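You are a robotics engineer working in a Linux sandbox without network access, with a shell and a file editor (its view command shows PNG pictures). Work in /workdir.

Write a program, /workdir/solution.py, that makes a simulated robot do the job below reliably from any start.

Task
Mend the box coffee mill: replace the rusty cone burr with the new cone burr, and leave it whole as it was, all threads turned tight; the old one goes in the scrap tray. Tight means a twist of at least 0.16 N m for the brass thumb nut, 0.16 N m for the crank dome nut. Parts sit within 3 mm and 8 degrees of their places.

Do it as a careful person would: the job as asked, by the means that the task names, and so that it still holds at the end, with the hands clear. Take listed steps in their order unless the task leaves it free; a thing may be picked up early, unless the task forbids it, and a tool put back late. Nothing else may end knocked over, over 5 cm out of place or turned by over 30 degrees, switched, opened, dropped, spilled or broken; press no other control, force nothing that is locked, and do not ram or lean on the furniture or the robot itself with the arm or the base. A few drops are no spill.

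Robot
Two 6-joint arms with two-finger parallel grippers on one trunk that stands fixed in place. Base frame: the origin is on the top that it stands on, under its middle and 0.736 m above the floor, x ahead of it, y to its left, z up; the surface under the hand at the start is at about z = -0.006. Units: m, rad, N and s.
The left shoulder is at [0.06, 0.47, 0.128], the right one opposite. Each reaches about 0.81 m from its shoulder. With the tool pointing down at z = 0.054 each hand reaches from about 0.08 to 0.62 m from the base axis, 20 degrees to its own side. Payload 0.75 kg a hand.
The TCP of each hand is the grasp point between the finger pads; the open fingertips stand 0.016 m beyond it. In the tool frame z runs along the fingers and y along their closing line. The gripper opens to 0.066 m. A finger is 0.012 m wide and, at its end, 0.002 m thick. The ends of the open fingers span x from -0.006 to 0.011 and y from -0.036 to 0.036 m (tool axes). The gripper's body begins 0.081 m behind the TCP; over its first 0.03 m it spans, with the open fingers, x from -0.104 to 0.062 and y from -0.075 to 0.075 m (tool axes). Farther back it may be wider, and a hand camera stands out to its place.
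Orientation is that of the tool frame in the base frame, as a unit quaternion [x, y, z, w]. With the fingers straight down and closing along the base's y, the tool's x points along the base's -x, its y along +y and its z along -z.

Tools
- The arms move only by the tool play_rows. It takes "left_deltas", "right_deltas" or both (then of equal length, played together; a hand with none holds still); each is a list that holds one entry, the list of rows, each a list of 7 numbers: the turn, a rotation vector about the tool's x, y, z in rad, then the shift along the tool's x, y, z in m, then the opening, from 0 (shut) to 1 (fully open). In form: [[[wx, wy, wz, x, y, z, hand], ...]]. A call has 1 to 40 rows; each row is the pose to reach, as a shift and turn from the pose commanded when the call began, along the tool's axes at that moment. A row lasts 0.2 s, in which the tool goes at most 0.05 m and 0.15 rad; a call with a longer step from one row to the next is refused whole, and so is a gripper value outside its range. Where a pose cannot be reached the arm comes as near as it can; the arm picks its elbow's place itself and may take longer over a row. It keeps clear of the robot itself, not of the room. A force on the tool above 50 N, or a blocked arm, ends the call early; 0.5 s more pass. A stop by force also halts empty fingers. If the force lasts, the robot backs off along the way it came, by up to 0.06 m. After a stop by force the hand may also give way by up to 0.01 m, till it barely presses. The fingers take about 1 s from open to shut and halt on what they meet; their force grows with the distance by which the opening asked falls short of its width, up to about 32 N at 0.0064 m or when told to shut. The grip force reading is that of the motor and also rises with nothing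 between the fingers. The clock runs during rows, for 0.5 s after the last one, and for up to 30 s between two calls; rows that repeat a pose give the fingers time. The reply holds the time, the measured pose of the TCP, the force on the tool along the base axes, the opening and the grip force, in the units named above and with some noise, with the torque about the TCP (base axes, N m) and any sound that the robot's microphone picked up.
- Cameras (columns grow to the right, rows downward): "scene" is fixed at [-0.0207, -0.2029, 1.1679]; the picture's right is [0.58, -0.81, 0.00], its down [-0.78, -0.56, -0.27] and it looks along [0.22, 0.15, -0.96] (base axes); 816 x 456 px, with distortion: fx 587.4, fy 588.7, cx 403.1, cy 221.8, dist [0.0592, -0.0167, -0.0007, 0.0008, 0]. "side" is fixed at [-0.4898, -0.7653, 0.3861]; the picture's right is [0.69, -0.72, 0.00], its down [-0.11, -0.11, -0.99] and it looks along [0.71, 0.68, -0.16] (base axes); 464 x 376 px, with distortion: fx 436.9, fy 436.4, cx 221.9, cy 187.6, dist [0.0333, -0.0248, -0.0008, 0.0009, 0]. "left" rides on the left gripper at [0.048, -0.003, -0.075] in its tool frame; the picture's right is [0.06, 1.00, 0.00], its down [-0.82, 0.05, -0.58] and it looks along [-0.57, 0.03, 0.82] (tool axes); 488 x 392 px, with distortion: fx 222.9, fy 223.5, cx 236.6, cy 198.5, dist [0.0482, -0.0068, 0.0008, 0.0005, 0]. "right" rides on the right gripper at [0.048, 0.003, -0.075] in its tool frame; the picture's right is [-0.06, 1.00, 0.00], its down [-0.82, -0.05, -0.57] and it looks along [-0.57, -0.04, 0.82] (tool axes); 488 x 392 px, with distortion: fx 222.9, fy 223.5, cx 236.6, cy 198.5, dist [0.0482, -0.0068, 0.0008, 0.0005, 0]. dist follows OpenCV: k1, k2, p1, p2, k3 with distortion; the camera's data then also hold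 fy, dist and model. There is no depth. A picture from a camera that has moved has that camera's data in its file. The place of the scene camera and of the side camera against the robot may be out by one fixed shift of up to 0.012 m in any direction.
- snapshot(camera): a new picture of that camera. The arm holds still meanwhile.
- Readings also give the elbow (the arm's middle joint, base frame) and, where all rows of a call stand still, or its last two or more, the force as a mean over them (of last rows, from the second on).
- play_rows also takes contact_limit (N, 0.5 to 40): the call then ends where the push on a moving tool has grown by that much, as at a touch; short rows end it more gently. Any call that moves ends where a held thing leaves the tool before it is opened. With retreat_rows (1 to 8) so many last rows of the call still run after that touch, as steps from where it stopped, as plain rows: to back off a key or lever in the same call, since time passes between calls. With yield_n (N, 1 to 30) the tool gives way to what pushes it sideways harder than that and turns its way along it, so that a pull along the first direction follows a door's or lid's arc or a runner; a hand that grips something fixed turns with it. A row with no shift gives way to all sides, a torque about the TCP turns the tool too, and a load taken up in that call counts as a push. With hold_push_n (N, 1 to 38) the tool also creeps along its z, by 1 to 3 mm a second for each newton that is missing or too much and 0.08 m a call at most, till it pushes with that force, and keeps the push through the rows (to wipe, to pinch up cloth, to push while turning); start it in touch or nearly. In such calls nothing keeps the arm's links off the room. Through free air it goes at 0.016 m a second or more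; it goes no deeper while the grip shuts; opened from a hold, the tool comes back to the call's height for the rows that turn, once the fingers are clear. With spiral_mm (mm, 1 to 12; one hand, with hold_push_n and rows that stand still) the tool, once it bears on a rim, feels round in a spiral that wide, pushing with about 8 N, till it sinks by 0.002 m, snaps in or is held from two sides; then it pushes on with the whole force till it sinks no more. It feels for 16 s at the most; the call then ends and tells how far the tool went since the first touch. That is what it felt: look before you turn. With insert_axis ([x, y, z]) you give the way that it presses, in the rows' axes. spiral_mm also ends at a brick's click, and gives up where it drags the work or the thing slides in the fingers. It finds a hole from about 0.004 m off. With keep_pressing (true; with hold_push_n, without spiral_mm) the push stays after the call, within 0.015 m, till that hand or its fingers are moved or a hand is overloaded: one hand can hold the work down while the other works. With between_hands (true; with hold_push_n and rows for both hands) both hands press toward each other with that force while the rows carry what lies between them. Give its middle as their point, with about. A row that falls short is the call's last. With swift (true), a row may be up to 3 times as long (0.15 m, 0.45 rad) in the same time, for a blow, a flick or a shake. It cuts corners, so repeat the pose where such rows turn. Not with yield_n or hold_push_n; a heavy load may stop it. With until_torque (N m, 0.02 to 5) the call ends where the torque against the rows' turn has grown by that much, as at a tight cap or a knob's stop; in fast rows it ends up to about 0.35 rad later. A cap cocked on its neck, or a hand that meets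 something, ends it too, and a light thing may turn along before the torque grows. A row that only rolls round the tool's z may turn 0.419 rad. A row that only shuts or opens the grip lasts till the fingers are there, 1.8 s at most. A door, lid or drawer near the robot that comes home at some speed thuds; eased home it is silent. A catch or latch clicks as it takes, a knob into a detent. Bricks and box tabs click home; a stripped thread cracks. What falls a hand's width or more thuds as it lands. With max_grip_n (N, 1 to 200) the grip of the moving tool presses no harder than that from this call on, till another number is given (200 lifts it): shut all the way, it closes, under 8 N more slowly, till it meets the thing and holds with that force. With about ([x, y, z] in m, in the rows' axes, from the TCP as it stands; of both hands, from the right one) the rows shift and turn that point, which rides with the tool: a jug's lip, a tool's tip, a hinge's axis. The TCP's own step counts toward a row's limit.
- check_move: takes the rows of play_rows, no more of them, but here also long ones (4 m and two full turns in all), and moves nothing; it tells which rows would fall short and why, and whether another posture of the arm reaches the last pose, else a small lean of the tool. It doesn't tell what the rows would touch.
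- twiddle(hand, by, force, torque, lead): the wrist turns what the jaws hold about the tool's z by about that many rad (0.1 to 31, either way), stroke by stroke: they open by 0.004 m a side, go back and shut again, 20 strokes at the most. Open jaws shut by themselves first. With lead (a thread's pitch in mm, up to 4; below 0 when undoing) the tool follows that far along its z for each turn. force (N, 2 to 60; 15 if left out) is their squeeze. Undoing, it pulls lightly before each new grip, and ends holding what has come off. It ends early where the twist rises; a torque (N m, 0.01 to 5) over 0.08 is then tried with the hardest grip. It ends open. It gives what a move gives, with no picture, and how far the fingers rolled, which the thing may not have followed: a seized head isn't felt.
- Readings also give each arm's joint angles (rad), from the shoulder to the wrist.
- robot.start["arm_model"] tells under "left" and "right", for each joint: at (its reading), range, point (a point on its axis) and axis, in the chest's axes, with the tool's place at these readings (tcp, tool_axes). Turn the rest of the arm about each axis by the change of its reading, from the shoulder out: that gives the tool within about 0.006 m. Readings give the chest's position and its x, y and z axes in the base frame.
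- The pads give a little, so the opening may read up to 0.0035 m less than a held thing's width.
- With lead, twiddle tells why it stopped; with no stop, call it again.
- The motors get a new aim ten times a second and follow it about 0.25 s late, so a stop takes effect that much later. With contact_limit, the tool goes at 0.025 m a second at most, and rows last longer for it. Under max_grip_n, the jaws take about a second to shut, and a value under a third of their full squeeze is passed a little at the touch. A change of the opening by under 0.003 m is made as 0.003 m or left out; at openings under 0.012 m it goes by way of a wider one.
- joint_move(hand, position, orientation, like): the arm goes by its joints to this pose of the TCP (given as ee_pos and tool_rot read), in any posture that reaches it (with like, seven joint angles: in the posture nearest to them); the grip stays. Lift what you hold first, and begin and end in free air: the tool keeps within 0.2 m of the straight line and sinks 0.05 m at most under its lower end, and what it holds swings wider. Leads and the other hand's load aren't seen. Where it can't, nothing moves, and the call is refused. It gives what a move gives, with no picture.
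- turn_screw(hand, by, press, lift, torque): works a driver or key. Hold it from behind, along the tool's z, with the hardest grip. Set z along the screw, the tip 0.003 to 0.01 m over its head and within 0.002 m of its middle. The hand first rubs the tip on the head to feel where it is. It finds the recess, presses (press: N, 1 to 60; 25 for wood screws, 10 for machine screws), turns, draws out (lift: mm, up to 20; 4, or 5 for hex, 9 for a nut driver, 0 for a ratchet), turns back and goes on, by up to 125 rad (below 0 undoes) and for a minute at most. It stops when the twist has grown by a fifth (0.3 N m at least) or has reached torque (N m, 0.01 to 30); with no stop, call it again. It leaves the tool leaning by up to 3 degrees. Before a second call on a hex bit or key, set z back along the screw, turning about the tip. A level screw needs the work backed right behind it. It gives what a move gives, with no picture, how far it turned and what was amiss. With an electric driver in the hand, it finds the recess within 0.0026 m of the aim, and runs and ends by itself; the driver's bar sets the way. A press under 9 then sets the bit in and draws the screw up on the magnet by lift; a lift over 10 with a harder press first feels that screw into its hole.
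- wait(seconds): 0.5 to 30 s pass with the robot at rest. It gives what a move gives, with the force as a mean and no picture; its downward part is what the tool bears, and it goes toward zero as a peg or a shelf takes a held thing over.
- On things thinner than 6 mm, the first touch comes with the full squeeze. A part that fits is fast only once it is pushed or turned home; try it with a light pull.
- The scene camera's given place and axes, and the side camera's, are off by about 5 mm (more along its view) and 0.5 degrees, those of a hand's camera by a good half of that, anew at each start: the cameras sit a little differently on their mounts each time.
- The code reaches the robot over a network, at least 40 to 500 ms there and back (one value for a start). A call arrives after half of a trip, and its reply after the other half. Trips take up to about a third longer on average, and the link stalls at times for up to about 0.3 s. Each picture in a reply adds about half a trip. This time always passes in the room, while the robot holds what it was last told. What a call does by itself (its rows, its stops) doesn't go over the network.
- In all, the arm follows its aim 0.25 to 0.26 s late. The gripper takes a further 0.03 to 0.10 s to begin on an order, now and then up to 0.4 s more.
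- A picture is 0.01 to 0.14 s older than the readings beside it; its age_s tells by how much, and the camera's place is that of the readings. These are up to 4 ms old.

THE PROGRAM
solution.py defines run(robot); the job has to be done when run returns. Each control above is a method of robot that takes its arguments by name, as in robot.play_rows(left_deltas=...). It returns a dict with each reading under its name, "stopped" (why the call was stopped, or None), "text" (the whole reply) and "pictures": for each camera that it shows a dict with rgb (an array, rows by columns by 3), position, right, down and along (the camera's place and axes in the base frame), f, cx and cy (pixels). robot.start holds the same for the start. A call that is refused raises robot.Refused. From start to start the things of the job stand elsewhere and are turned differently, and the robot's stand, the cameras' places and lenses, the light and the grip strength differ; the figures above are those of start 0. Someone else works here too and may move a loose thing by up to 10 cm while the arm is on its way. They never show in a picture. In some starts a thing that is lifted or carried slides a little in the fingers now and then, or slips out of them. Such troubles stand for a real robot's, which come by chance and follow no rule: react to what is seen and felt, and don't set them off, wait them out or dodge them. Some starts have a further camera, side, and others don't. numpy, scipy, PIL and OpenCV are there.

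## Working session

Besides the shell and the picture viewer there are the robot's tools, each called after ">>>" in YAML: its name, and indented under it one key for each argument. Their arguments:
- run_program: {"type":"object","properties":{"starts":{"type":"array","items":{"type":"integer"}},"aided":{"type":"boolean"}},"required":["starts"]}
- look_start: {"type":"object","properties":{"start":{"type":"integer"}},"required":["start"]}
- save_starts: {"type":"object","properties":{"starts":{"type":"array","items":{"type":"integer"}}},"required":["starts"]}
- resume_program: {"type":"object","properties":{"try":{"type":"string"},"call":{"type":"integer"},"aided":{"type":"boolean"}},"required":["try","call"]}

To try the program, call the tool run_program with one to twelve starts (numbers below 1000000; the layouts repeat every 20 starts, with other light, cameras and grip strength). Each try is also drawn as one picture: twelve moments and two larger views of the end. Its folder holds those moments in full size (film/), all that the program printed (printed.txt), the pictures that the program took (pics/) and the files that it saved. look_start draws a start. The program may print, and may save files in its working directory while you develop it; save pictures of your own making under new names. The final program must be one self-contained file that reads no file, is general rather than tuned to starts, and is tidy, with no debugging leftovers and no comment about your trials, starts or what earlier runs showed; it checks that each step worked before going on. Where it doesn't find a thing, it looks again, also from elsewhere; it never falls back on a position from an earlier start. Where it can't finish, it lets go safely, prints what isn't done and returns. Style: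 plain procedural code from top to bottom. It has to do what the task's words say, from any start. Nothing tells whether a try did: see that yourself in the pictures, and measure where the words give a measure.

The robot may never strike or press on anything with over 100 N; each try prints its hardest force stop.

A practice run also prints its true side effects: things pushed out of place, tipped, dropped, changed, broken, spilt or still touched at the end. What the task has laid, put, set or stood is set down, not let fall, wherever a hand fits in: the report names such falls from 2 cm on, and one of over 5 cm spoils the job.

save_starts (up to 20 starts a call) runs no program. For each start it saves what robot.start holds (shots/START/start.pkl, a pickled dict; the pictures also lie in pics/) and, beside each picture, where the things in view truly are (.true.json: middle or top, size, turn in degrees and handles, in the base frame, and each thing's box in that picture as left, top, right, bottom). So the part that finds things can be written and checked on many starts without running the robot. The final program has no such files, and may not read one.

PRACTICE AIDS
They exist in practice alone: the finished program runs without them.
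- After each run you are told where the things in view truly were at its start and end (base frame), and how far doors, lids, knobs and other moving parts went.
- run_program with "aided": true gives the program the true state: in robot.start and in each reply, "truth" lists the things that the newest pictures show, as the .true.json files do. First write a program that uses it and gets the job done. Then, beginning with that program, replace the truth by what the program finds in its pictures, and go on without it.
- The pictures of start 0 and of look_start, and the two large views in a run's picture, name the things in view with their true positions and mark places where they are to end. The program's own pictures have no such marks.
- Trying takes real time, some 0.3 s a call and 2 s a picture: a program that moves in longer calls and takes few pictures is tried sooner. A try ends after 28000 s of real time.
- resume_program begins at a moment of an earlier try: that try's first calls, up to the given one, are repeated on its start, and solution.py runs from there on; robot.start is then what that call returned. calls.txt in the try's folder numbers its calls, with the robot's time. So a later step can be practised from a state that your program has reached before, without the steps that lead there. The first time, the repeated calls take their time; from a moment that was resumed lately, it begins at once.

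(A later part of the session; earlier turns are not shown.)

```bash
cd /workdir && cat src/00_head.py src/10_pose.py src/20_model.py src/30_fit.py
```

```text
"""Replace the rusty cone burr of a box coffee mill.

The mill is taken apart from the top down, its parts are stood on free spots of
the table, the burrs are swapped, and the mill is built up again.

The arms' readings are a few millimetres and degrees out, so all aiming is done
by sight: the outlines of simple solid models are fitted to the pictures, and
one Kalman filter keeps the poses of the parts, the size of the mill and the
errors of the arms and cameras.
"""
from types import SimpleNamespace

import cv2
import numpy as np
from scipy.spatial.transform import Rotation

MM = 0.001
DEG = np.pi / 180
HANDS = ("left", "right")
FULL_OPENING = 0.066
TIP = 0.016  # the fingertips stand this far beyond the TCP


class Trouble(Exception):
    """A step did not work out."""


class Lost(Trouble):
    """A thing is nowhere to be seen."""


# ---------------------------------------------------------------- poses

def pose(place=(0, 0, 0), turn=(0, 0, 0)):
    T = np.eye(4)
    T[:3, :3] = cv2.Rodrigues(np.array(turn, float))[0]
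    T[:3, 3] = place
    return T


def upright(place, yaw=0.0):
    return pose(place, (0, 0, yaw))


def raised(T, height):
    return pose((0, 0, height)) @ T


def inv(T):
    out = np.eye(4)
    out[:3, :3] = T[:3, :3].T
    out[:3, 3] = -T[:3, :3].T @ T[:3, 3]
    return out


def twist(T):
    """A pose as six numbers: rotation vector, then shift."""
    return np.r_[Rotation.from_matrix(T[:3, :3]).as_rotvec(), T[:3, 3]]


def untwist(six):
    return pose(six[3:], six[:3])


def apply(T, points):
    return np.asarray(points) @ T[:3, :3].T + T[:3, 3]


def adjoint(T):
    """Carries a small twist from the frame T into the frame that T is given in."""
    R = T[:3, :3]
    return np.block([[R, np.zeros((3, 3))], [np.cross(T[:3, 3], R.T).T, R]])


def from_axes(axes, place):
    return pose(place, Rotation.from_matrix(np.array(axes).T).as_rotvec())


def wrap(angle):
    return (angle + np.pi) % (2 * np.pi) - np.pi


def yaw_of(T):
    return np.arctan2(T[1, 0], T[0, 0])


def tilt_of(T):
    return np.arccos(np.clip(T[2, 2], -1, 1))


def tipped(T, tilt):
    """The pose with another tilt toward the same side."""
    side = np.arctan2(T[1, 2], T[0, 2])
    return pose(T[:3, 3], (tilt - tilt_of(T)) * np.array([-np.sin(side), np.cos(side), 0])) @ pose(-T[:3, 3]) @ T


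def pointing_down(place, heading, ahead=0.0, aside=0.0):
    """A tool pose whose camera faces the heading; the fingers lean ahead and to the left."""
    lean = pose(turn=(0, -ahead, 0)) @ pose(turn=(aside, 0, 0))
    return upright(place, heading) @ lean @ np.diag([-1.0, 1, -1, 1])


def lean_of(tool):
    return np.pi - tilt_of(tool)


def heading_of(tool):
    return np.arctan2(-tool[0, 1], tool[1, 1])


# ---------------------------------------------------------------- shapes
# In millimetres, for a mill 150 mm wide; the true size is measured. A part's
# frame lies on its bore at its lowest point.

ROOM, WOOD, RED, BRASS, IRON, STEEL, BEECH, RUST, BLUE, MIRROR = range(10)

# Mean and spread of (red - green, green - blue, log brightness) for each stuff.
TONES = np.array([
    [[-.03, -.03, 5.9], [.06, .06, .6]],
    [[.10, .02, 5.2], [.06, .05, .6]],
    [[.36, -.01, 5.1], [.14, .05, .6]],
    [[.09, .25, 5.7], [.07, .10, .6]],
    [[.00, -.02, 4.9], [.04, .04, .6]],
    [[-.01, -.03, 5.7], [.06, .06, .7]],
    [[.09, .08, 6.0], [.05, .05, .5]],
    [[.17, .06, 5.1], [.08, .06, .6]],
    [[-.12, -.16, 5.3], [.06, .07, .6]],
    [[.03, .02, 5.5], [.15, .15, 1.]]])


def lathe(stuff, profile, at=(0, 0)):
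    """An upright solid of revolution from (radius, height) pairs."""
    profile = np.array(profile, float)
    radius, heights = profile[:, 0].max(), profile[:, 1]
    return dict(stuff=stuff, profile=profile, frame=pose((*at, 0)),
                low=np.array([-radius, -radius, heights.min() - 0.01]),
                high=np.array([radius, radius, heights.max() + 0.01]))


def block(stuff, low, high, rounding=0.0):
    return dict(stuff=stuff, frame=np.eye(4), rounding=rounding,
                low=np.array(low, float), high=np.array(high, float))


def tray_shape(x, y):
    """An open tray, from half its length and half its width."""
    walls = [((-x, -y), (3.4 - x, y)), ((x - 3.4, -y), (x, y)), ((-x, -y), (x, 3.4 - y)), ((-x, y - 3.4), (x, y))]
    return [block(BLUE, (1 - x, 1 - y, 0), (x - 1, y - 1, 3.5))] + [block(BLUE, (*a, 0), (*b, 27.5)) for a, b in walls]


STUD = 75 / 2 ** 0.5
CONE = [(0, 0), (15.4, 0), (15, 7), (11, 20), (11, 30), (10.4, 31), (0, 31)]
THUMB_NUT = [lathe(MIRROR, [(3.3, 0), (8, 0), (8, 4.7), (12.55, 4.7), (12.55, 13)]),
             lathe(BRASS, [(12.55, 13), (11.6, 14), (3.3, 14), (3.3, 0)])]
SHAPES = {
    "mill": [block(WOOD, (-75, -75, 78), (75, 75, 92), 5),
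             block(WOOD, (-75, -75, 0), (75, 75, 14), 5),
             block(WOOD, (-62, -62, 10), (62, 62, 82), 1),
             lathe(IRON, [(33.2, 92), (33.2, 96), (0, 96)]),
             block(STEEL, (-6, -6, 96), (6, 6, 165)),
             block(STEEL, (-4, -4, 165), (4, 4, 176)),
             lathe(STEEL, [(2.9, 176), (2.9, 188.2), (0, 188.2)]),
             lathe(STEEL, [(2.9, 92), (2.9, 133.7), (0, 133.7)], (STUD, -STUD)),
             lathe(STEEL, [(2.9, 92), (2.9, 133.7), (0, 133.7)], (-STUD, STUD))],
    "rusty burr": [lathe(RUST, CONE)],
    "new burr": [lathe(MIRROR, CONE)],
    "ring burr": [lathe(STEEL, [(17, 0), (26, 0), (25.6, 22), (11.8, 22), (17, 0.1)])],
    "hopper": [lathe(RED, [(16, 26), (24.2, 26), (24.2, 31.7), (20.8, 31.7), (33.8, 47.5), (39, 65.7),
                           (35.8, 65.7), (31, 47.5), (16.4, 31)]),
               block(RED, (22, -8, 26), (75, 8, 29.5)),
               block(RED, (-75, -8, 26), (-22, 8, 29.5)),
               lathe(RED, [(0, 0.4), (9.4, 0.4), (9.4, 30), (0, 30)], (75, 0)),
               lathe(RED, [(0, 0.4), (9.4, 0.4), (9.4, 30), (0, 30)], (-75, 0))],
    "near thumb nut": THUMB_NUT,
    "far thumb nut": THUMB_NUT,
    "crank": [lathe(IRON, [(0, 0), (11, 0), (11, 12), (0, 12)]),
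              block(IRON, (8, -6, 0), (97, 6, 7.5)),
              lathe(BEECH, [(5.5, 7.5), (12.4, 27.7), (10, 35), (5, 39), (0, 39)], (90, 0))],
    "dome nut": [lathe(MIRROR, [(0, 0), (8.3, 0), (8.3, 3.5), (12.65, 3.5), (12.65, 12), (0, 18.5)])],
    "tray": tray_shape(54, 42),
}

# Where each part belongs, in the mill's frame (the drawer faces its -x).
SEATS = {
    "rusty burr": upright((0, 0, 0.096)),
    "new burr": upright((0, 0, 0.096)),
    "ring burr": upright((0, 0, 0.096)),
    "hopper": upright((0, 0, 0.092), -45 * DEG),
    "near thumb nut": upright((-STUD * MM, STUD * MM, 0.122)),
    "far thumb nut": upright((STUD * MM, -STUD * MM, 0.122)),
    "crank": upright((0, 0, 0.166), np.pi),
    "dome nut": upright((0, 0, 0.178)),
}

NUTS = ("dome nut", "near thumb nut", "far thumb nut")
ROUND = (*NUTS, "rusty burr", "new burr", "ring burr")  # their turn does not show, so none is looked for

# How a part may lie after a fall: its tilt about x in degrees, and the height of its frame.
TUMBLED = {
    "rusty burr": [(102, 16)],
    "new burr": [(102, 16)],
    "ring burr": [(90, 26), (180, 22)],
    "hopper": [(60, 8)],
    "near thumb nut": [(90, 12.3), (180, 14)],
    "far thumb nut": [(90, 12.3), (180, 14)],
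    "crank": [(76, 10.7), (-76, 10.7)],
    "dome nut": [(90, 12.3), (170, 18.5)],
}

# A finger's outline as its camera sees it (tool axes; y from the pad), from
# the outer knuckle over the tip to the root of the pad.
FINGER = np.array([(24, 70, -42), (23, 27, -40), (19, 25, -37), (8.42, 1.38, 16), (8.2, 0.1, 16),
                   (-1.3, -0.1, 16), (-21.63, 5.59, -40), (-32.5, 8.6, -70)]) * MM

# Balls that cover the fingers, the rail, the cameras and the wrist: centre in
# tool axes, radius, and the side whose finger carries the ball.
HAND_BALLS = np.array([(3, 2, 10, 5, 1), (3, -2, 10, 5, -1), (1, 7, -14, 10, 1), (1, -7, -14, 10, -1),
                       (0, 15, -42, 20, 1), (0, -15, -42, 20, -1), (0, 48, -100, 34, 0), (0, -48, -100, 34, 0),
                       (-76, 0, -108, 34, 0), (45, 0, -90, 22, 0), (0, 0, -150, 42, 0)]) * (MM, MM, MM, MM, 1)


# ---------------------------------------------------------------- fitting outlines to a picture

def to_pixels(pic, xy):
    k1, k2, p1, p2, k3 = pic.get("dist", np.zeros(5))
    x, y = xy[..., 0], xy[..., 1]
    r2 = np.minimum(x * x + y * y, 3.0)
    gain = 1 + r2 * (k1 + r2 * (k2 + r2 * k3))
    u = x * gain + 2 * p1 * x * y + p2 * (r2 + 2 * x * x)
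    v = y * gain + 2 * p2 * x * y + p1 * (r2 + 2 * y * y)
    return np.stack([pic["f"] * u + pic["cx"], pic.get("fy", pic["f"]) * v + pic["cy"]], -1)


def project(pic, points):
    """Pixels of points given in the camera's frame."""
    return to_pixels(pic, points[..., :2] / np.maximum(points[..., 2:], 1e-3))


def placed(shape, T, scale):
    """Each solid of a shape with its maps to and from the frame that T is given in."""
    maps = [T @ np.diag([scale * MM] * 3 + [1]) @ solid["frame"] for solid in shape]
    return [(solid, out, np.linalg.inv(out)) for solid, out in zip(shape, maps)]


def hit_lathe(profile, eye, rays):
    (r0, z0), (r1, z1) = profile[:-1].T, profile[1:].T
    flat = z1 == z0
    flare = np.where(flat, 0, (r1 - r0) / (z1 - z0))
    r_eye, dz = r0 + flare * (eye[2] - z0), rays[:, 2:]
    a = (rays[:, :2] ** 2).sum(1)[:, None] - (flare * dz) ** 2
    b = (rays[:, :2] @ eye[:2])[:, None] - r_eye * flare * dz
    root = np.sqrt(b * b - a * (eye[:2] @ eye[:2] - r_eye ** 2))
    t = (z0 - eye[2]) / dz
    r = np.hypot(eye[0] + t * rays[:, :1], eye[1] + t * rays[:, 1:2])
    depth = np.where(flat & ((r - r0) * (r - r1) <= 0) & (t > 0), t, np.inf)
    for t in ((-b - root) / a, (-b + root) / a):
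        z = eye[2] + t * dz
        depth = np.minimum(depth, np.where(~flat & ((z - z0) * (z - z1) <= 0) & (t > 0), t, np.inf))
    return depth.min(1)


def hit_block(solid, eye, rays, depth):
    rounding = solid["rounding"]
    if not rounding:
        return depth
    for _ in range(12):
        at = eye + depth[:, None] * rays
        core = np.clip(at, solid["low"] + rounding, solid["high"] - rounding)
        gap = np.linalg.norm(at - core, axis=1) - rounding
        depth = depth + gap / np.linalg.norm(rays, axis=1)
    return np.where(gap < 0.1, depth, np.inf)


def cast(solids, xy):
    """Depth and stuff of what each of the camera's rays meets first."""
    view = np.c_[xy, np.ones(len(xy))]
    depth, stuff = np.full(len(xy), 9.0), np.full(len(xy), ROOM)
    with np.errstate(all="ignore"):
        for solid, _, back in solids:
            eye, rays = back[:3, 3], view @ back[:3, :3].T
            a, b = (solid["low"] - eye) / rays, (solid["high"] - eye) / rays
            enter, leave = np.minimum(a, b).max(1), np.maximum(a, b).min(1)
            some = np.flatnonzero((enter < leave) & (leave > 0) & (enter < depth))
            if not len(some):
                continue
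            if "profile" in solid:
                t = hit_lathe(solid["profile"], eye, rays[some])
            else:
                t = hit_block(solid, eye, rays[some], enter[some])
            nearer = t < depth[some]
            depth[some[nearer]], stuff[some[nearer]] = t[nearer], solid["stuff"]
    return depth, stuff


def along_line(a, b, step):
    """Rows of (point, tangent) along a straight edge."""
    length = np.linalg.norm(b - a)
    count = int(length / step + 0.5)
    share = (np.arange(count) + 0.5) / max(count, 1)
    return np.c_[a + np.outer(share, b - a), np.tile((b - a) / length, (count, 1))]


def lathe_outline(profile, eye, step):
    rows = []
    for r, z in profile[profile[:, 0] > 0]:
        angle = np.linspace(0, 2 * np.pi, int(2 * np.pi * r / step) + 3, endpoint=False)
        c, s = np.cos(angle), np.sin(angle)
        rows.append(np.c_[r * c, r * s, z + 0 * c, -s, c, 0 * c])
    for (r0, z0), (r1, z1) in zip(profile[:-1], profile[1:]):
        if z1 > z0:
            graze = (r0 + (r1 - r0) / (z1 - z0) * (eye[2] - z0)) / max(np.hypot(*eye[:2]), 1e-6)
            for side in (1, -1) if abs(graze) < 1 else ():
                angle = np.arctan2(eye[1], eye[0]) + side * np.arccos(graze)
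                c, s = np.cos(angle), np.sin(angle)
                rows.append(along_line(np.array([r0 * c, r0 * s, z0]), np.array([r1 * c, r1 * s, z1]), step))
    return np.vstack(rows)


def block_outline(solid, eye, step):
    rows, rounding = [np.zeros((0, 6))], solid["rounding"]
    ends = np.array([solid["low"] + rounding, solid["high"] - rounding])
    for j, k in ((1, 2), (2, 0), (0, 1)):
        for side_j, side_k in ((0, 0), (0, 1), (1, 0), (1, 1)):
            edge = ends.copy()
            edge[:, j], edge[:, k] = ends[side_j, j], ends[side_k, k]
            if rounding:
                sight = eye - edge[0]
                normal = np.array([-sight[k], sight[j]]) / np.hypot(sight[j], sight[k])
                normal *= np.sign(normal[0] * (side_j - 0.5))
                if normal[1] * (side_k - 0.5) <= 0:
                    continue
                edge[:, [j, k]] += rounding * normal
            rows.append(along_line(edge[0], edge[1], step))
    return np.vstack(rows)


def visible_edges(pic, solids, others):
    """Points on the edges that should show, their normals in the picture and the stuff on either side."""
    points, tangents = [], []
    for solid, out, back in solids:
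        eye = back[:3, 3]
        step = pic["spacing"] * np.linalg.norm(eye - (solid["low"] + solid["high"]) / 2) / pic["f"]
        rows = lathe_outline(solid["profile"], eye, step) if "profile" in solid else block_outline(solid, eye, step)
        points.append(apply(out, rows[:, :3]))
        tangents.append(rows[:, 3:] @ out[:3, :3].T)
    points, tangents = np.vstack(points), np.vstack(tangents)
    uv = np.round(project(pic, points)).astype(int)
    shown = (points[:, 2] > 0.02) & (uv > 2).all(1) & (uv < np.array(pic["hidden"].shape[::-1]) - 3).all(1)
    shown[shown] = pic["hidden"][uv[shown, 1], uv[shown, 0]] == 0
    points, normals = points[shown], normals_in_picture(points[shown], tangents[shown])
    beside = points[:, :2] / points[:, 2:] + np.array([-2.2, -0.4, 0.4, 2.2])[:, None, None] * normals / pic["f"]
    depth, stuff = (x.reshape(4, -1) for x in cast(solids + others, beside.reshape(-1, 2)))
    behind = depth[1:3] / points[:, 2] - 1
    shown = (behind.max(0) > -0.008) & (np.abs(behind).min(0) < 0.048)
    shown &= (stuff[0] == stuff[1]) & (stuff[2] == stuff[3])
    weight = np.where(stuff[1] != stuff[2], 1.0, np.where(np.abs(behind[0] - behind[1]) > 0.03, 0.5, 0.35))
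    return dict(points=points[shown], normals=normals[shown], sides=stuff[1:3, shown], weight=weight[shown])


def normals_in_picture(points, tangents):
    run = tangents[:, :2] - points[:, :2] / points[:, 2:] * tangents[:, 2:]
    return np.c_[run[:, 1], -run[:, 0]] / (np.linalg.norm(run, axis=1)[:, None] + 1e-12)


def tones(rgb):
    total = np.maximum(rgb.sum(-1), 0) + 24
    return np.stack([(rgb[..., 0] - rgb[..., 1]) / total, (rgb[..., 1] - rgb[..., 2]) / total, np.log(total)], -1)


def likeness(tone, stuff):
    """How well tones (0 to 1) suit a stuff."""
    misfit = (((tone - TONES[stuff, 0]) / TONES[stuff, 1]) ** 2).sum(-1)
    return np.exp(-0.5 * np.maximum(misfit - 3, 0))


def probe(pic, edges, reach):
    """Offsets (pixels) and strengths of the steps in colour across each edge, in half-pixel columns."""
    points, normals, (minus, plus) = edges["points"], edges["normals"], edges["sides"][:, :, None]
    offsets = np.arange(-2 * reach - 4, 2 * reach + 5) * 0.5
    colour = 0
    for aside in (-1.2, 1.2, 0):
        shift = offsets[None, :, None] * normals[:, None] + aside * (normals[:, ::-1] * (-1, 1))[:, None]
        uv = to_pixels(pic, (points[:, :2] / points[:, 2:])[:, None] + shift / pic["f"]).astype(np.float32)
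        colour = colour + cv2.remap(pic["soft"], uv, None, cv2.INTER_CUBIC, borderMode=cv2.BORDER_REPLICATE) / 3
    free = cv2.remap(pic["hidden"], uv, None, cv2.INTER_NEAREST, borderValue=1)[:, 4:-4] == 0
    tone = tones(colour)
    suits = free * likeness(tone[:, :-8], minus) * likeness(tone[:, 8:], plus)
    change = TONES[plus, 0] - TONES[minus, 0]
    way = change / (TONES[plus, 1] ** 2 + TONES[minus, 1] ** 2)
    due, got = (way * change).sum(2), (way * (tone[:, 8:] - tone[:, :-8])).sum(2)
    suits *= np.where(due > 1, np.clip(got / (0.4 * due + 1e-9), 0, 1), 1)
    steepness = np.linalg.norm(colour[:, 5:-3] - colour[:, 3:-5], axis=2)
    a, b, c = steepness[:, :-2], steepness[:, 1:-1], steepness[:, 2:]
    peak = (b > a) & (b >= c)
    above_grain = np.maximum(b - 1.5, 0)
    return (offsets[5:-5] + peak * 0.25 * (a - c) / np.minimum(a - 2 * b + c, -1e-6),
            peak * suits[:, 1:-1] * above_grain / (above_grain + pic["faint"]))


def search(strength, weight, slopes, spread, prior, so_far, blur):
    """A coarse random search for the small twist that puts most edges on steps in colour."""
    rng = np.random.default_rng(0)
    some = rng.permutation(len(slopes))[:350]
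    strength, weight, slopes = strength[some].astype(np.float32), weight[some], slopes[some]
    best = np.zeros((1, 6))
    while True:
        table = cv2.GaussianBlur(strength, (int(blur * 6) * 2 + 1, 1), 2 * blur) * 5 * blur
        table = np.minimum(table, 0.8) * weight[:, None] / weight.sum()
        table[:, [0, -1]] = 0
        tries = np.repeat(best, 1500 // len(best), 0)
        tries = np.vstack([best, tries + rng.multivariate_normal(np.zeros(6), spread, len(tries))])
        columns = np.clip(np.round(2 * tries @ slopes.T).astype(int) + table.shape[1] // 2, 0, table.shape[1] - 1)
        merit = table[np.arange(len(table)), columns].sum(1)
        merit -= 0.003 * ((tries + so_far) @ prior * (tries + so_far)).sum(1)
        best = tries[np.argsort(-merit)[:30]]
        if blur <= 1.2:
            return best[0]
        spread, blur = 0.5 * np.cov(best.T) + 0.03 * spread, max(0.6 * blur, 1.2)


def fit(pic, edges_at, guess, spread):
    """Fits a body's pose in the camera's frame. Gives the twist from the guess, its
    information matrix and the share of the outline that was found."""
    prior, T, reach = np.linalg.inv(spread), guess, None
    for turn in range(4):
        edges = edges_at(T)
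        points, normals, weight = edges["points"], edges["normals"], edges["weight"]
        if weight.sum() < 8:
            return np.zeros(6), np.zeros((6, 6)), 0.0
        pull = np.c_[normals, -(normals * points[:, :2]).sum(1) / points[:, 2]] * pic["f"] / points[:, 2:] @ T[:3, :3]
        slopes = np.c_[np.cross(apply(inv(T), points), pull), pull]
        last = reach == 4
        if reach is None:
            reach = int(np.clip(3 * np.percentile(np.sqrt((slopes @ spread * slopes).sum(1)), 90), 4, 60))
        else:
            reach = max(4, reach // 4)
        offsets, strength = probe(pic, edges, reach)
        so_far, step = twist(inv(guess) @ T), np.zeros(6)
        if reach > 4:
            step = search(strength, weight, slopes, spread * 0.06 ** turn, prior, so_far, reach / 5)
        for slack in (2, 1.5, 1, 0.8, 0.7, 0.7):
            misses = offsets - (slopes @ step)[:, None]
            chosen = np.arange(len(points)), (strength * np.exp(-0.5 * (misses / (1.5 * slack)) ** 2)).argmax(1)
            found = weight * strength[chosen] * np.exp(-0.5 * (misses[chosen] / slack) ** 2)
            info = slopes.T @ (slopes * found[:, None])
            step = step + np.linalg.solve(info + prior, slopes.T @ (found * misses[chosen]) - prior @ (so_far + step))
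        T = T @ untwist(step)
        if last:
            break
    pic.setdefault("marks", []).append((apply(T @ inv(T @ inv(untwist(step))), points), found / weight))  #DEV
    return twist(inv(guess) @ T), info, found.sum() / weight.sum()
```

```bash
cd /workdir && cat src/40_state.py src/50_move.py
```

```text
# ---------------------------------------------------------------- the arms' geometry

STRAIGHTEST_ELBOW = 0.5
JOINT_MARGINS = [(0.1, 0.05, 0.25, 0.1, 0.05, 0.1), (-0.1, -0.05, -0.1, -0.1, -0.02, -0.1)]


def make_arm(start, hand):
    model, chest = start["arm_model"][hand], np.round(start["chest position"], 3)
    used = [i for i, axis in enumerate(model["axis"]) if np.linalg.norm(axis) > 0.5]
    arm = SimpleNamespace(used=used, opening=1.0, strain=np.zeros(6), holds=None)
    arm.zero, arm.range = np.array(model["at"])[used], np.array(model["range"])[used]
    arm.points, arm.axes = np.array(model["point"])[used] + chest, np.array(model["axis"])[used]
    arm.axes /= np.linalg.norm(arm.axes, axis=1)[:, None]
    arm.home = from_axes(model["tool_axes"], model["tcp"] + chest)
    arm.q, arm.width = arm.zero.copy(), start[hand + "_gripper_width"]
    arm.wrist = apply(inv(arm.home), arm.points[4])
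    stretched = forward(arm, np.array([0, 0, STRAIGHTEST_ELBOW, 0, 0, 0]))[2]
    arm.span = np.linalg.norm(stretched[4] - stretched[1])
    return arm


def forward(arm, q):
    """The tool's pose, its Jacobian (tool axes) and the joints' places."""
    T, axes, points = np.eye(4), [], []
    for axis, point, angle in zip(arm.axes, arm.points, q - arm.zero):
        axes.append(T[:3, :3] @ axis)
        points.append(apply(T, point))
        joint = pose(turn=axis * angle)
        joint[:3, 3] = point - joint[:3, :3] @ point
        T = T @ joint
    T, axes, points = T @ arm.home, np.array(axes), np.array(points)
    return T, np.c_[axes @ T[:3, :3], np.cross(axes, T[:3, 3] - points) @ T[:3, :3]].T, points


def inverse(arm, T, q):
    """Joint angles near q for a tool pose, and whether the arm can take them."""
    for _ in range(20):
        now, slopes, _ = forward(arm, q)
        miss = twist(inv(now) @ T)
        if np.abs(miss).max() < 1e-5:
            break
        step = np.linalg.solve(slopes.T @ slopes + 1e-6 * np.eye(6), slopes.T @ miss)
        q = q + step * min(1, 0.5 / np.abs(step).max())
    low, high = arm.range.T + JOINT_MARGINS
    return q, np.abs(miss).max() < 1e-4 and ((low < q) & (q < high)).all()


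def camera_pose(pic):
    return from_axes([pic["right"], pic["down"], pic["along"]], pic["position"])


# ---------------------------------------------------------------- what is known, and how well

def make_world(robot):
    """Every frame has a parent, a pose in that parent and six rows of the covariance."""
    w = SimpleNamespace(robot=robot, parent={}, local={}, seated=set(SEATS) - {"new burr"},
                        shapes=dict(SHAPES), scale=1.0, tried=[], put_back=[], views=[], last_seen={})
    w.arms = {hand: make_arm(robot.start, hand) for hand in HANDS}
    w.errors = {hand + kind: np.zeros(6) for hand in HANDS for kind in (" joints", " slack")}
    names = ["scale", "table", "scene camera", "left camera", "right camera", *SHAPES, *w.errors]
    w.rows = {name: slice(6 * i, 6 * i + 6) for i, name in enumerate(names)}
    w.cov = np.zeros((6 * len(names),) * 2)
    loosen(w, "scale", [0.04, 0, 0, 0, 0, 0])
    attach(w, "table", None, pose((0, 0, -0.004)), doubt(0, 0, 0, 5))
    for part in w.seated:
        w.parent[part], w.local[part] = "mill", SEATS[part]
    attach(w, "scene camera", None, camera_pose(robot.start["pictures"]["scene"]), doubt(0.5, 0.5, 7, 10))
    for hand, arm in w.arms.items():
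        loosen(w, hand + " joints", np.array([1.5, 0.7, 0.7, 3, 2, 3]) * DEG)
        seen_from = camera_pose(robot.start["pictures"][hand])
        arm.mount = inv(arm.home) @ seen_from
        attach(w, hand + " camera", hand, seen_from, doubt(0.3, 0.3, 3, 3))
    return w


def imagined(w):
    """A copy to try a guess on."""
    return SimpleNamespace(**dict(vars(w), parent=dict(w.parent), local=dict(w.local), seated=set(w.seated),
                                  errors=dict(w.errors), cov=w.cov.copy()))


def doubt(tilt, yaw, across, height):
    """Standard deviations of a pose, from degrees and millimetres."""
    return np.array([tilt * DEG, tilt * DEG, yaw * DEG, across * MM, across * MM, height * MM])


def loosen(w, name, sigmas):
    """Adds doubt along a frame's own axes or, for a thing on the table, along the table's."""
    axes = np.kron(np.eye(2), w.local[name][:3, :3]) if w.parent.get(name) == "table" else np.eye(6)
    axes[:, 2] *= name not in ROUND
    w.cov[w.rows[name], w.rows[name]] += axes.T @ np.diag(np.square(sigmas)) @ axes


def forget(w, name):
    w.cov[w.rows[name], :] = w.cov[:, w.rows[name]] = 0


def attach(w, name, parent, T, sigmas):
    """From now on the frame rides with the parent; T is its pose in the base frame."""
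    local = inv(where(w, parent)) @ T
    if parent == "mill":
        local[:3, 3] /= w.scale
    w.parent[name], w.local[name] = parent, local
    w.seated.discard(name)
    forget(w, name)
    loosen(w, name, sigmas)


def true_joints(w, hand):
    return w.arms[hand].q + w.errors[hand + " joints"] + w.errors[hand + " slack"]


def sized(w, T):
    return pose(T[:3, 3] * (w.scale - 1)) @ T


def where(w, name):
    """The best guess of a frame's true pose in the base frame."""
    if name is None:
        return np.eye(4)
    if name in HANDS:
        return forward(w.arms[name], true_joints(w, name))[0]
    parent = w.parent[name]
    return where(w, parent) @ (sized(w, w.local[name]) if parent == "mill" else w.local[name])


def seat_of(w, part):
    return where(w, "mill") @ sized(w, SEATS[part])


def located(w):
    """The things whose places are known."""
    return [name for name in SHAPES if w.parent.get(name) in (*HANDS, *w.parent)]


def sensitivity(w, name, camera):
    """How the pose of a frame, seen from a camera, changes with each row of the state."""
    slopes, back = np.zeros((6, len(w.cov))), inv(where(w, name))
    for frame, sign in ((name, 1), (camera, -1)):
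        while frame is not None:
            carry = sign * adjoint(back @ where(w, frame))
            if frame in HANDS:
                carry = carry @ forward(w.arms[frame], true_joints(w, frame))[1]
                slopes[:, w.rows[frame + " joints"]] += carry
                slopes[:, w.rows[frame + " slack"]] += carry
                break
            slopes[:, w.rows[frame]] += carry
            frame = w.parent[frame]
    if name not in HANDS:
        origin = where(w, "mill" if w.parent[name] == "mill" else name)[:3, 3]
        slopes[3:, w.rows["scale"].start] = back[:3, :3] @ (where(w, camera)[:3, 3] - origin)
    return slopes


def learn(w, slopes, spread, step, info):
    """The Kalman update for one fitted pose."""
    gain = w.cov @ slopes.T
    change = gain @ np.linalg.solve(spread, step)
    w.cov -= gain @ info @ np.linalg.inv(np.eye(6) + spread @ info) @ gain.T
    w.cov = (w.cov + w.cov.T) / 2
    w.scale *= 1 + change[w.rows["scale"].start]
    for name in w.local:
        w.local[name] = w.local[name] @ untwist(change[w.rows[name]])
    for name in w.errors:
        w.errors[name] = w.errors[name] + change[w.rows[name]]


# ---------------------------------------------------------------- looking

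def finger_outlines(w, hand):
    return [(FINGER + (0, w.arms[hand].width / 2, 0)) * (1, side, 1) for side in (-1, 1)]


def hand_balls(tool, opening):
    """Balls (centre, radius) that stand for the gripper."""
    centres = HAND_BALLS[:, :3] + np.outer(HAND_BALLS[:, 4], (0, opening / 2, 0))
    return np.c_[apply(tool, centres), HAND_BALLS[:, 3]]


def prepare(w, camera, pic):
    pic = dict(pic, camera=camera + " camera", hidden=np.zeros(pic["rgb"].shape[:2], np.uint8))
    pic["soft"] = cv2.GaussianBlur(pic["rgb"].astype(np.float32), (0, 0), 0.7)
    pic["spacing"] = 3.0 if camera in HANDS else 1.5  # pixels between the points of an outline
    pic["faint"] = 4  # the step in colour that counts as half an edge
    if camera in HANDS:
        arm = w.arms[camera]
        arm.q = inverse(arm, camera_pose(pic) @ inv(arm.mount), arm.q)[0]
        for outline in finger_outlines(w, camera):
            uv = project(pic, apply(inv(w.local[pic["camera"]]), outline))
            uv = np.vstack([uv, (uv[-1, 0], 2000), (uv[0, 0], 2000)])
            cv2.fillPoly(pic["hidden"], [np.round(uv).astype(np.int32)], 1)
        pic["hidden"] = cv2.dilate(pic["hidden"], np.ones((7, 7), np.uint8))
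    else:
        for hand, arm in w.arms.items():
            tool, _, joints = forward(arm, true_joints(w, hand))
            balls = np.vstack([np.c_[np.linspace(a, b, 9), [0.06] * 9] for a, b in zip(joints, joints[1:])]
                              + [hand_balls(tool, arm.width) + (0, 0, 0, 0.012)])
            centres = apply(inv(where(w, pic["camera"])), balls[:, :3])
            for (u, v), radius in zip(project(pic, centres), pic["f"] * balls[:, 3] / centres[:, 2]):
                cv2.circle(pic["hidden"], (int(u), int(v)), int(radius), 1, -1)
    return pic


def snapshot(w, camera):
    return prepare(w, camera, w.robot.snapshot(camera=camera)["pictures"][camera])


def match(w, pic, name):
    """Fits one body (the mill with all that is seated on it) without believing it yet."""
    to_camera = inv(where(w, pic["camera"]))
    group = [name] + (sorted(w.seated) if name == "mill" else [])
    members = [(w.shapes[part], inv(where(w, name)) @ where(w, part)) for part in group]
    others = [solid for part in located(w) if part not in group
              for solid in placed(w.shapes[part], to_camera @ where(w, part), w.scale)]

    def edges_at(T):
        return visible_edges(pic, [s for shape, at in members for s in placed(shape, T @ at, w.scale)], others)

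    slopes = sensitivity(w, name, pic["camera"])
    spread = slopes @ w.cov @ slopes.T + np.diag(doubt(0.15, 0.1, 0.15, 0.25) ** 2)
    step, info, share = fit(pic, edges_at, to_camera @ where(w, name), spread)
    return SimpleNamespace(update=(slopes, spread, step, info), share=share)


def track(w, pic, name, creep, jump, least=0.22):
    """Measures a body that has most likely stayed within creep, but may have jumped."""
    fits = []
    for sigmas in (creep, jump):
        guess = imagined(w)
        loosen(guess, name, sigmas)
        fits.append(match(guess, pic, name))
    jumped = fits[1].share > max(fits[0].share + 0.08, 0.28)
    found = fits[int(jumped)]
    if found.share >= least:
        loosen(w, name, jump if jumped else creep)
        learn(w, *found.update)
    _tracked(w, pic, name, fits, jumped, found.share >= least)  #DEV
    return found.share >= least


def calibrate_camera(w, hand):
    """Finds how the hand's camera sits from the outlines of its fingers."""
    pic = snapshot(w, hand)
    pic["hidden"][:] = 0
    rows = []
    for side, outline in zip((1, -1), finger_outlines(w, hand)):
        for i in (2, 4, 5):
            rows.append(along_line(outline[i], outline[i + 1], 1.2 * MM)[1:-1] * (1, 1, 1, side, side, side))
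    rows = np.vstack(rows)

    def edges_at(T):
        points = apply(T, rows[:, :3])
        return dict(points=points, normals=normals_in_picture(points, rows[:, 3:] @ T[:3, :3].T),
                    sides=np.repeat([[IRON], [ROOM]], len(rows), 1), weight=np.ones(len(rows)))

    slopes = sensitivity(w, hand, pic["camera"])
    spread = slopes @ w.cov @ slopes.T + np.diag(doubt(0.1, 0.1, 0.15, 0.15) ** 2)
    step, info, share = fit(pic, edges_at, inv(w.local[pic["camera"]]), spread)
    if share > 0.4:
        learn(w, slopes, spread, step, info)
    return share > 0.4


# ---------------------------------------------------------------- moving

JOINT_SLACK = np.array([0.06, 0.06, 0.08, 0.15, 0.2, 0.15]) * DEG
BEARING = 1.6  # the shoulder's lead, in dead bands, with which the hand sinks 3 mm or bears down with 2 N
ASLANT = 27 * DEG  # fingers that lean more than this lean a lot
REST = {"left": pointing_down((0.24, 0.44, 0.32), 0), "right": pointing_down((0.24, -0.44, 0.32), 0)}


def take_readings(w, reply):
    for hand, arm in w.arms.items():
        T = pose(reply[hand + "_ee_pos"], Rotation.from_quat(reply[hand + "_tool_rot"]).as_rotvec())
        q = inverse(arm, T, np.array(reply[hand + "_joint angles"])[arm.used])[0]
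        kept = np.exp(-np.abs(q - arm.q).max() / 0.3)
        rows = w.rows[hand + " slack"]
        w.errors[hand + " slack"] *= kept
        w.cov[rows, :] *= kept
        w.cov[:, rows] *= kept
        loosen(w, hand + " slack", JOINT_SLACK * np.sqrt(1 - kept ** 2))
        arm.q, arm.width = q, reply[hand + "_gripper_width"]


def dead_band(arm, q):
    """How far each joint's command has to lead before it overcomes the friction."""
    reach = np.hypot(*(forward(arm, q)[0][:2, 3] - arm.points[0, :2]))
    return np.array([2.5, 26 * reach, 6.5, 3, 3.5, 2.5]) * 1e-3


def commanded(arm, q, strain):
    """The pose to command for the joints to rest at q; strain is each joint's lead, in dead bands."""
    return forward(arm, q + dead_band(arm, q) * (strain - (0, 1, 1.4, 0, 0, 0)))[0]


def felt_strain(arm, force):
    """The shoulder's and the elbow's strain, from the force that their motors' torque shows at the wrist."""
    T, slopes, _ = forward(arm, arm.q)
    force = T[:3, :3].T @ force
    torque = -slopes.T @ np.r_[np.cross(arm.wrist, force), force]
    return (0.007 * torque / dead_band(arm, arm.q))[1:3] + (0.35, 0.1)


def send(w, hand, rows, **options):
    """Plays rows; tells whether a stop that was asked for ended them."""
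    arm = w.arms[hand]
    aim = forward(arm, arm.q)[0] @ untwist(rows[-1][:6])
    reply = w.robot.play_rows(**{hand + "_deltas": [np.array(rows).tolist()]}, **options)
    take_readings(w, reply)
    arm.twist, arm.push = -where(w, hand)[:3, 2] @ reply[hand + "_ft_torque"], reply[hand + "_ft_force"][2]
    felt = felt_strain(arm, reply[hand + "_ft_force"])
    margin = np.array([1, 2]) * (0 if reply["stopped"] or "hold_push_n" in options else 0.6 if arm.holds else 0.25)
    arm.strain[1:3] = np.clip(arm.strain[1:3], felt - margin, felt + margin)
    miss = twist(inv(aim) @ forward(arm, arm.q)[0])
    if "out of reach" in reply["text"] and np.linalg.norm(miss * (0.1, 0.1, 0.1, 1, 1, 1)) > 0.02:
        raise Trouble(f"the {hand} arm cannot get there")
    if arm.holds and arm.width < 0.4 * GRIPS[arm.holds].width:
        part, arm.holds = arm.holds, None
        attach(w, part, "table", where(w, part), np.zeros(6))
        raise Trouble(f"the {part} has slipped out of the fingers")
    if reply["stopped"] and not {"until_torque", "spiral_mm"} & set(options):
        raise Trouble(reply["stopped"])
    return bool(reply["stopped"])


def play(w, hand, joints, bearing=False):
    """Takes the arm through true joint angles, allowing for its errors and friction."""
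    arm, before, strain = w.arms[hand], true_joints(w, hand), np.zeros(6)
    error, aims = before - arm.q, [commanded(arm, arm.q, arm.strain)]
    for q in joints:
        strain, before = np.clip(strain + (q - before) / 0.004, -1, 1), q
        if bearing:
            strain[1] = BEARING
        read = np.r_[(q - error)[:5], np.clip((q - error)[5], *0.98 * arm.range[5])]
        aims += between(aims[-1], commanded(arm, read, strain), 0.048, 0.14)
    for first in range(0, len(aims) - 1, 40):
        arm.strain = strain.copy()
        send(w, hand, [[*twist(inv(aims[first]) @ T), arm.opening] for T in aims[first + 1:first + 41]])
    if bearing:
        sunk = (arm.q + error - before) / dead_band(arm, arm.q)
        arm.strain[1] = max(arm.strain[1] - sunk[1], 1)


def between(a, b, step=0.028, turn=0.1):
    """Poses along the straight way from a to b, without a."""
    spin, shift = twist(inv(a) @ b)[:3], b[:3, 3] - a[:3, 3]
    count = int(max(np.linalg.norm(shift) / step, np.linalg.norm(spin) / turn)) + 1
    return [pose(shift * i / count) @ a @ pose(turn=spin * i / count) for i in range(1, count + 1)]


def posture(arm, T, q=None):
    """Joint angles for a pose, and how far the fingers had to lean outward to get there."""
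    out = T[:2, 3] - arm.points[0, :2]
    bearing = np.arctan2(out[1], out[0])
    if q is None:
        sense = arm.axes[0, 2]
        q = np.array([sense * bearing, 0.2, 1.3, 0, 1.6, sense * wrap(bearing - heading_of(T))])
    tips = pose(apply(T, (0, 0, TIP)))
    for lean in np.array([0, 1, 2, 3, 4, 6, 8, 11, 14, 18, 22, 28, 35, 45]) * DEG:
        leant = tips @ pose(turn=lean * np.array([np.sin(bearing), -np.cos(bearing), 0])) @ inv(tips) @ T
        if np.linalg.norm(apply(leant, arm.wrist) - arm.points[1]) < arm.span:
            break
    q, possible = inverse(arm, leant, q)
    return q, lean if possible else np.inf


def joints_along(arm, q, poses):
    joints = [q]
    for T in poses:
        joints.append(posture(arm, T, joints[-1])[0])
    return joints[1:]


def move(w, hand, T, step=0.028):
    play(w, hand, joints_along(w.arms[hand], true_joints(w, hand), between(where(w, hand), T, step)))


def drawn_back(T, distance):
    """A tool pose drawn back upward or, if the fingers lean a lot, along them."""
    return raised(T, distance) if lean_of(T) < ASLANT else T @ pose((0, 0, -distance))


def way_up(arm, q, T, height):
    """Joint angles from a pose straight up to a height; fingers that lean a lot are straightened on the way."""
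    top = raised(tipped(T, max(tilt_of(T), np.pi - ASLANT)), max(height - T[2, 3], 0))
    return [q] + joints_along(arm, q, between(T, top))


def travel(w, hand, T):
    """Rises above the mill, swings over with the arm drawn in, and comes down to T."""
    other = HANDS[hand == "left"]
    if T is not REST[hand] and np.linalg.norm(where(w, other)[:2, 3] - REST[other][:2, 3]) > 0.08:
        travel(w, other, REST[other])
    arm, now = w.arms[hand], where(w, hand)
    hang = max(-end[2, :3] @ w.local[arm.holds][:3, 3] for end in (now, T)) if arm.holds else TIP
    height = (0.205 if w.parent.get("crank", "mill") == "mill" else 0.19) * w.scale + 0.015 + hang
    up, down = way_up(arm, true_joints(w, hand), now, height), way_up(arm, posture(arm, T)[0], T, height)
    change = down[-1] - up[-1]
    distance = np.linalg.norm(T[:2, 3] - now[:2, 3])
    share = np.linspace(0, 1, int(max(distance / 0.02, abs(change[5]) / 0.08)) + 2)[1:-1, None]
    across = up[-1] + change * (1 - np.cos(np.pi * share)) / 2
    drawn_in = (posture(arm, REST[hand])[0] - across) * (0, 1, 1, 1, 1, 0)
    play(w, hand, up[1:] + list(across + min(distance, 0.4) * np.sin(np.pi * share) * drawn_in) + down[::-1])


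def nudge(w, hand, T, point, level=1.5 * MM, bearing=False):
    """Brings a point (tool axes) to where it would be with the tool at T, if possible by the wrist alone."""
    q = true_joints(w, hand)
    now, slopes, _ = forward(w.arms[hand], q)
    carry = adjoint(pose(-apply(now, point)) @ now)
    slopes, miss = carry @ slopes, np.r_[(carry @ twist(inv(now) @ T))[:3], apply(T, point) - apply(now, point)]
    joints, aims = ([3, 4, 5], [2, 3, 4]) if abs(miss[5]) < level else ([1, 3, 4, 5], [2, 3, 4, 5])
    step = np.zeros(6)
    step[joints] = np.linalg.solve(slopes[np.ix_(aims, joints)], miss[aims])
    if bearing:
        play(w, hand, q + np.linspace(np.zeros(6), step, int(abs(step[5]) / 0.035) + 2), bearing=True)
    elif np.hypot(*(miss - slopes @ step)[:2]) > 1.2 * DEG or np.abs(step[:5]).max() > 0.05:
        play(w, hand, [posture(w.arms[hand], T, q)[0]])
    else:
        play(w, hand, [q + step])


def ease(w, hand):
    """Takes the strain off the joints."""
    if abs(w.arms[hand].strain[1]) > 0.7:
        play(w, hand, [true_joints(w, hand)])


def press(w, hand):
    """Leads the shoulder and the elbow so that the hand presses straight down with a few newtons, and stays so."""
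    arm = w.arms[hand]
    aim = commanded(arm, arm.q, arm.strain)
    arm.strain = np.r_[0, felt_strain(arm, (0, 0, 4.5)), 0, 0, 0]
    send(w, hand, [[*twist(inv(aim) @ commanded(arm, arm.q, arm.strain)), arm.opening]])


def in_place(w, hand, steps, **options):
    """Rolls the wrist and works the fingers, by (angle, opening) pairs, while the rest of the arm
    stands still. A positive angle is clockwise seen from above."""
    if w.arms[hand].opening > 0:
        ease(w, hand)
    w.arms[hand].opening = steps[-1][1] / FULL_OPENING
    return send(w, hand, [[0, 0, angle, 0, 0, 0, width / FULL_OPENING] for angle, width in steps], **options)


def grip(w, hand, width):
    in_place(w, hand, [(0, width)] * 2)
    return w.arms[hand].width
```

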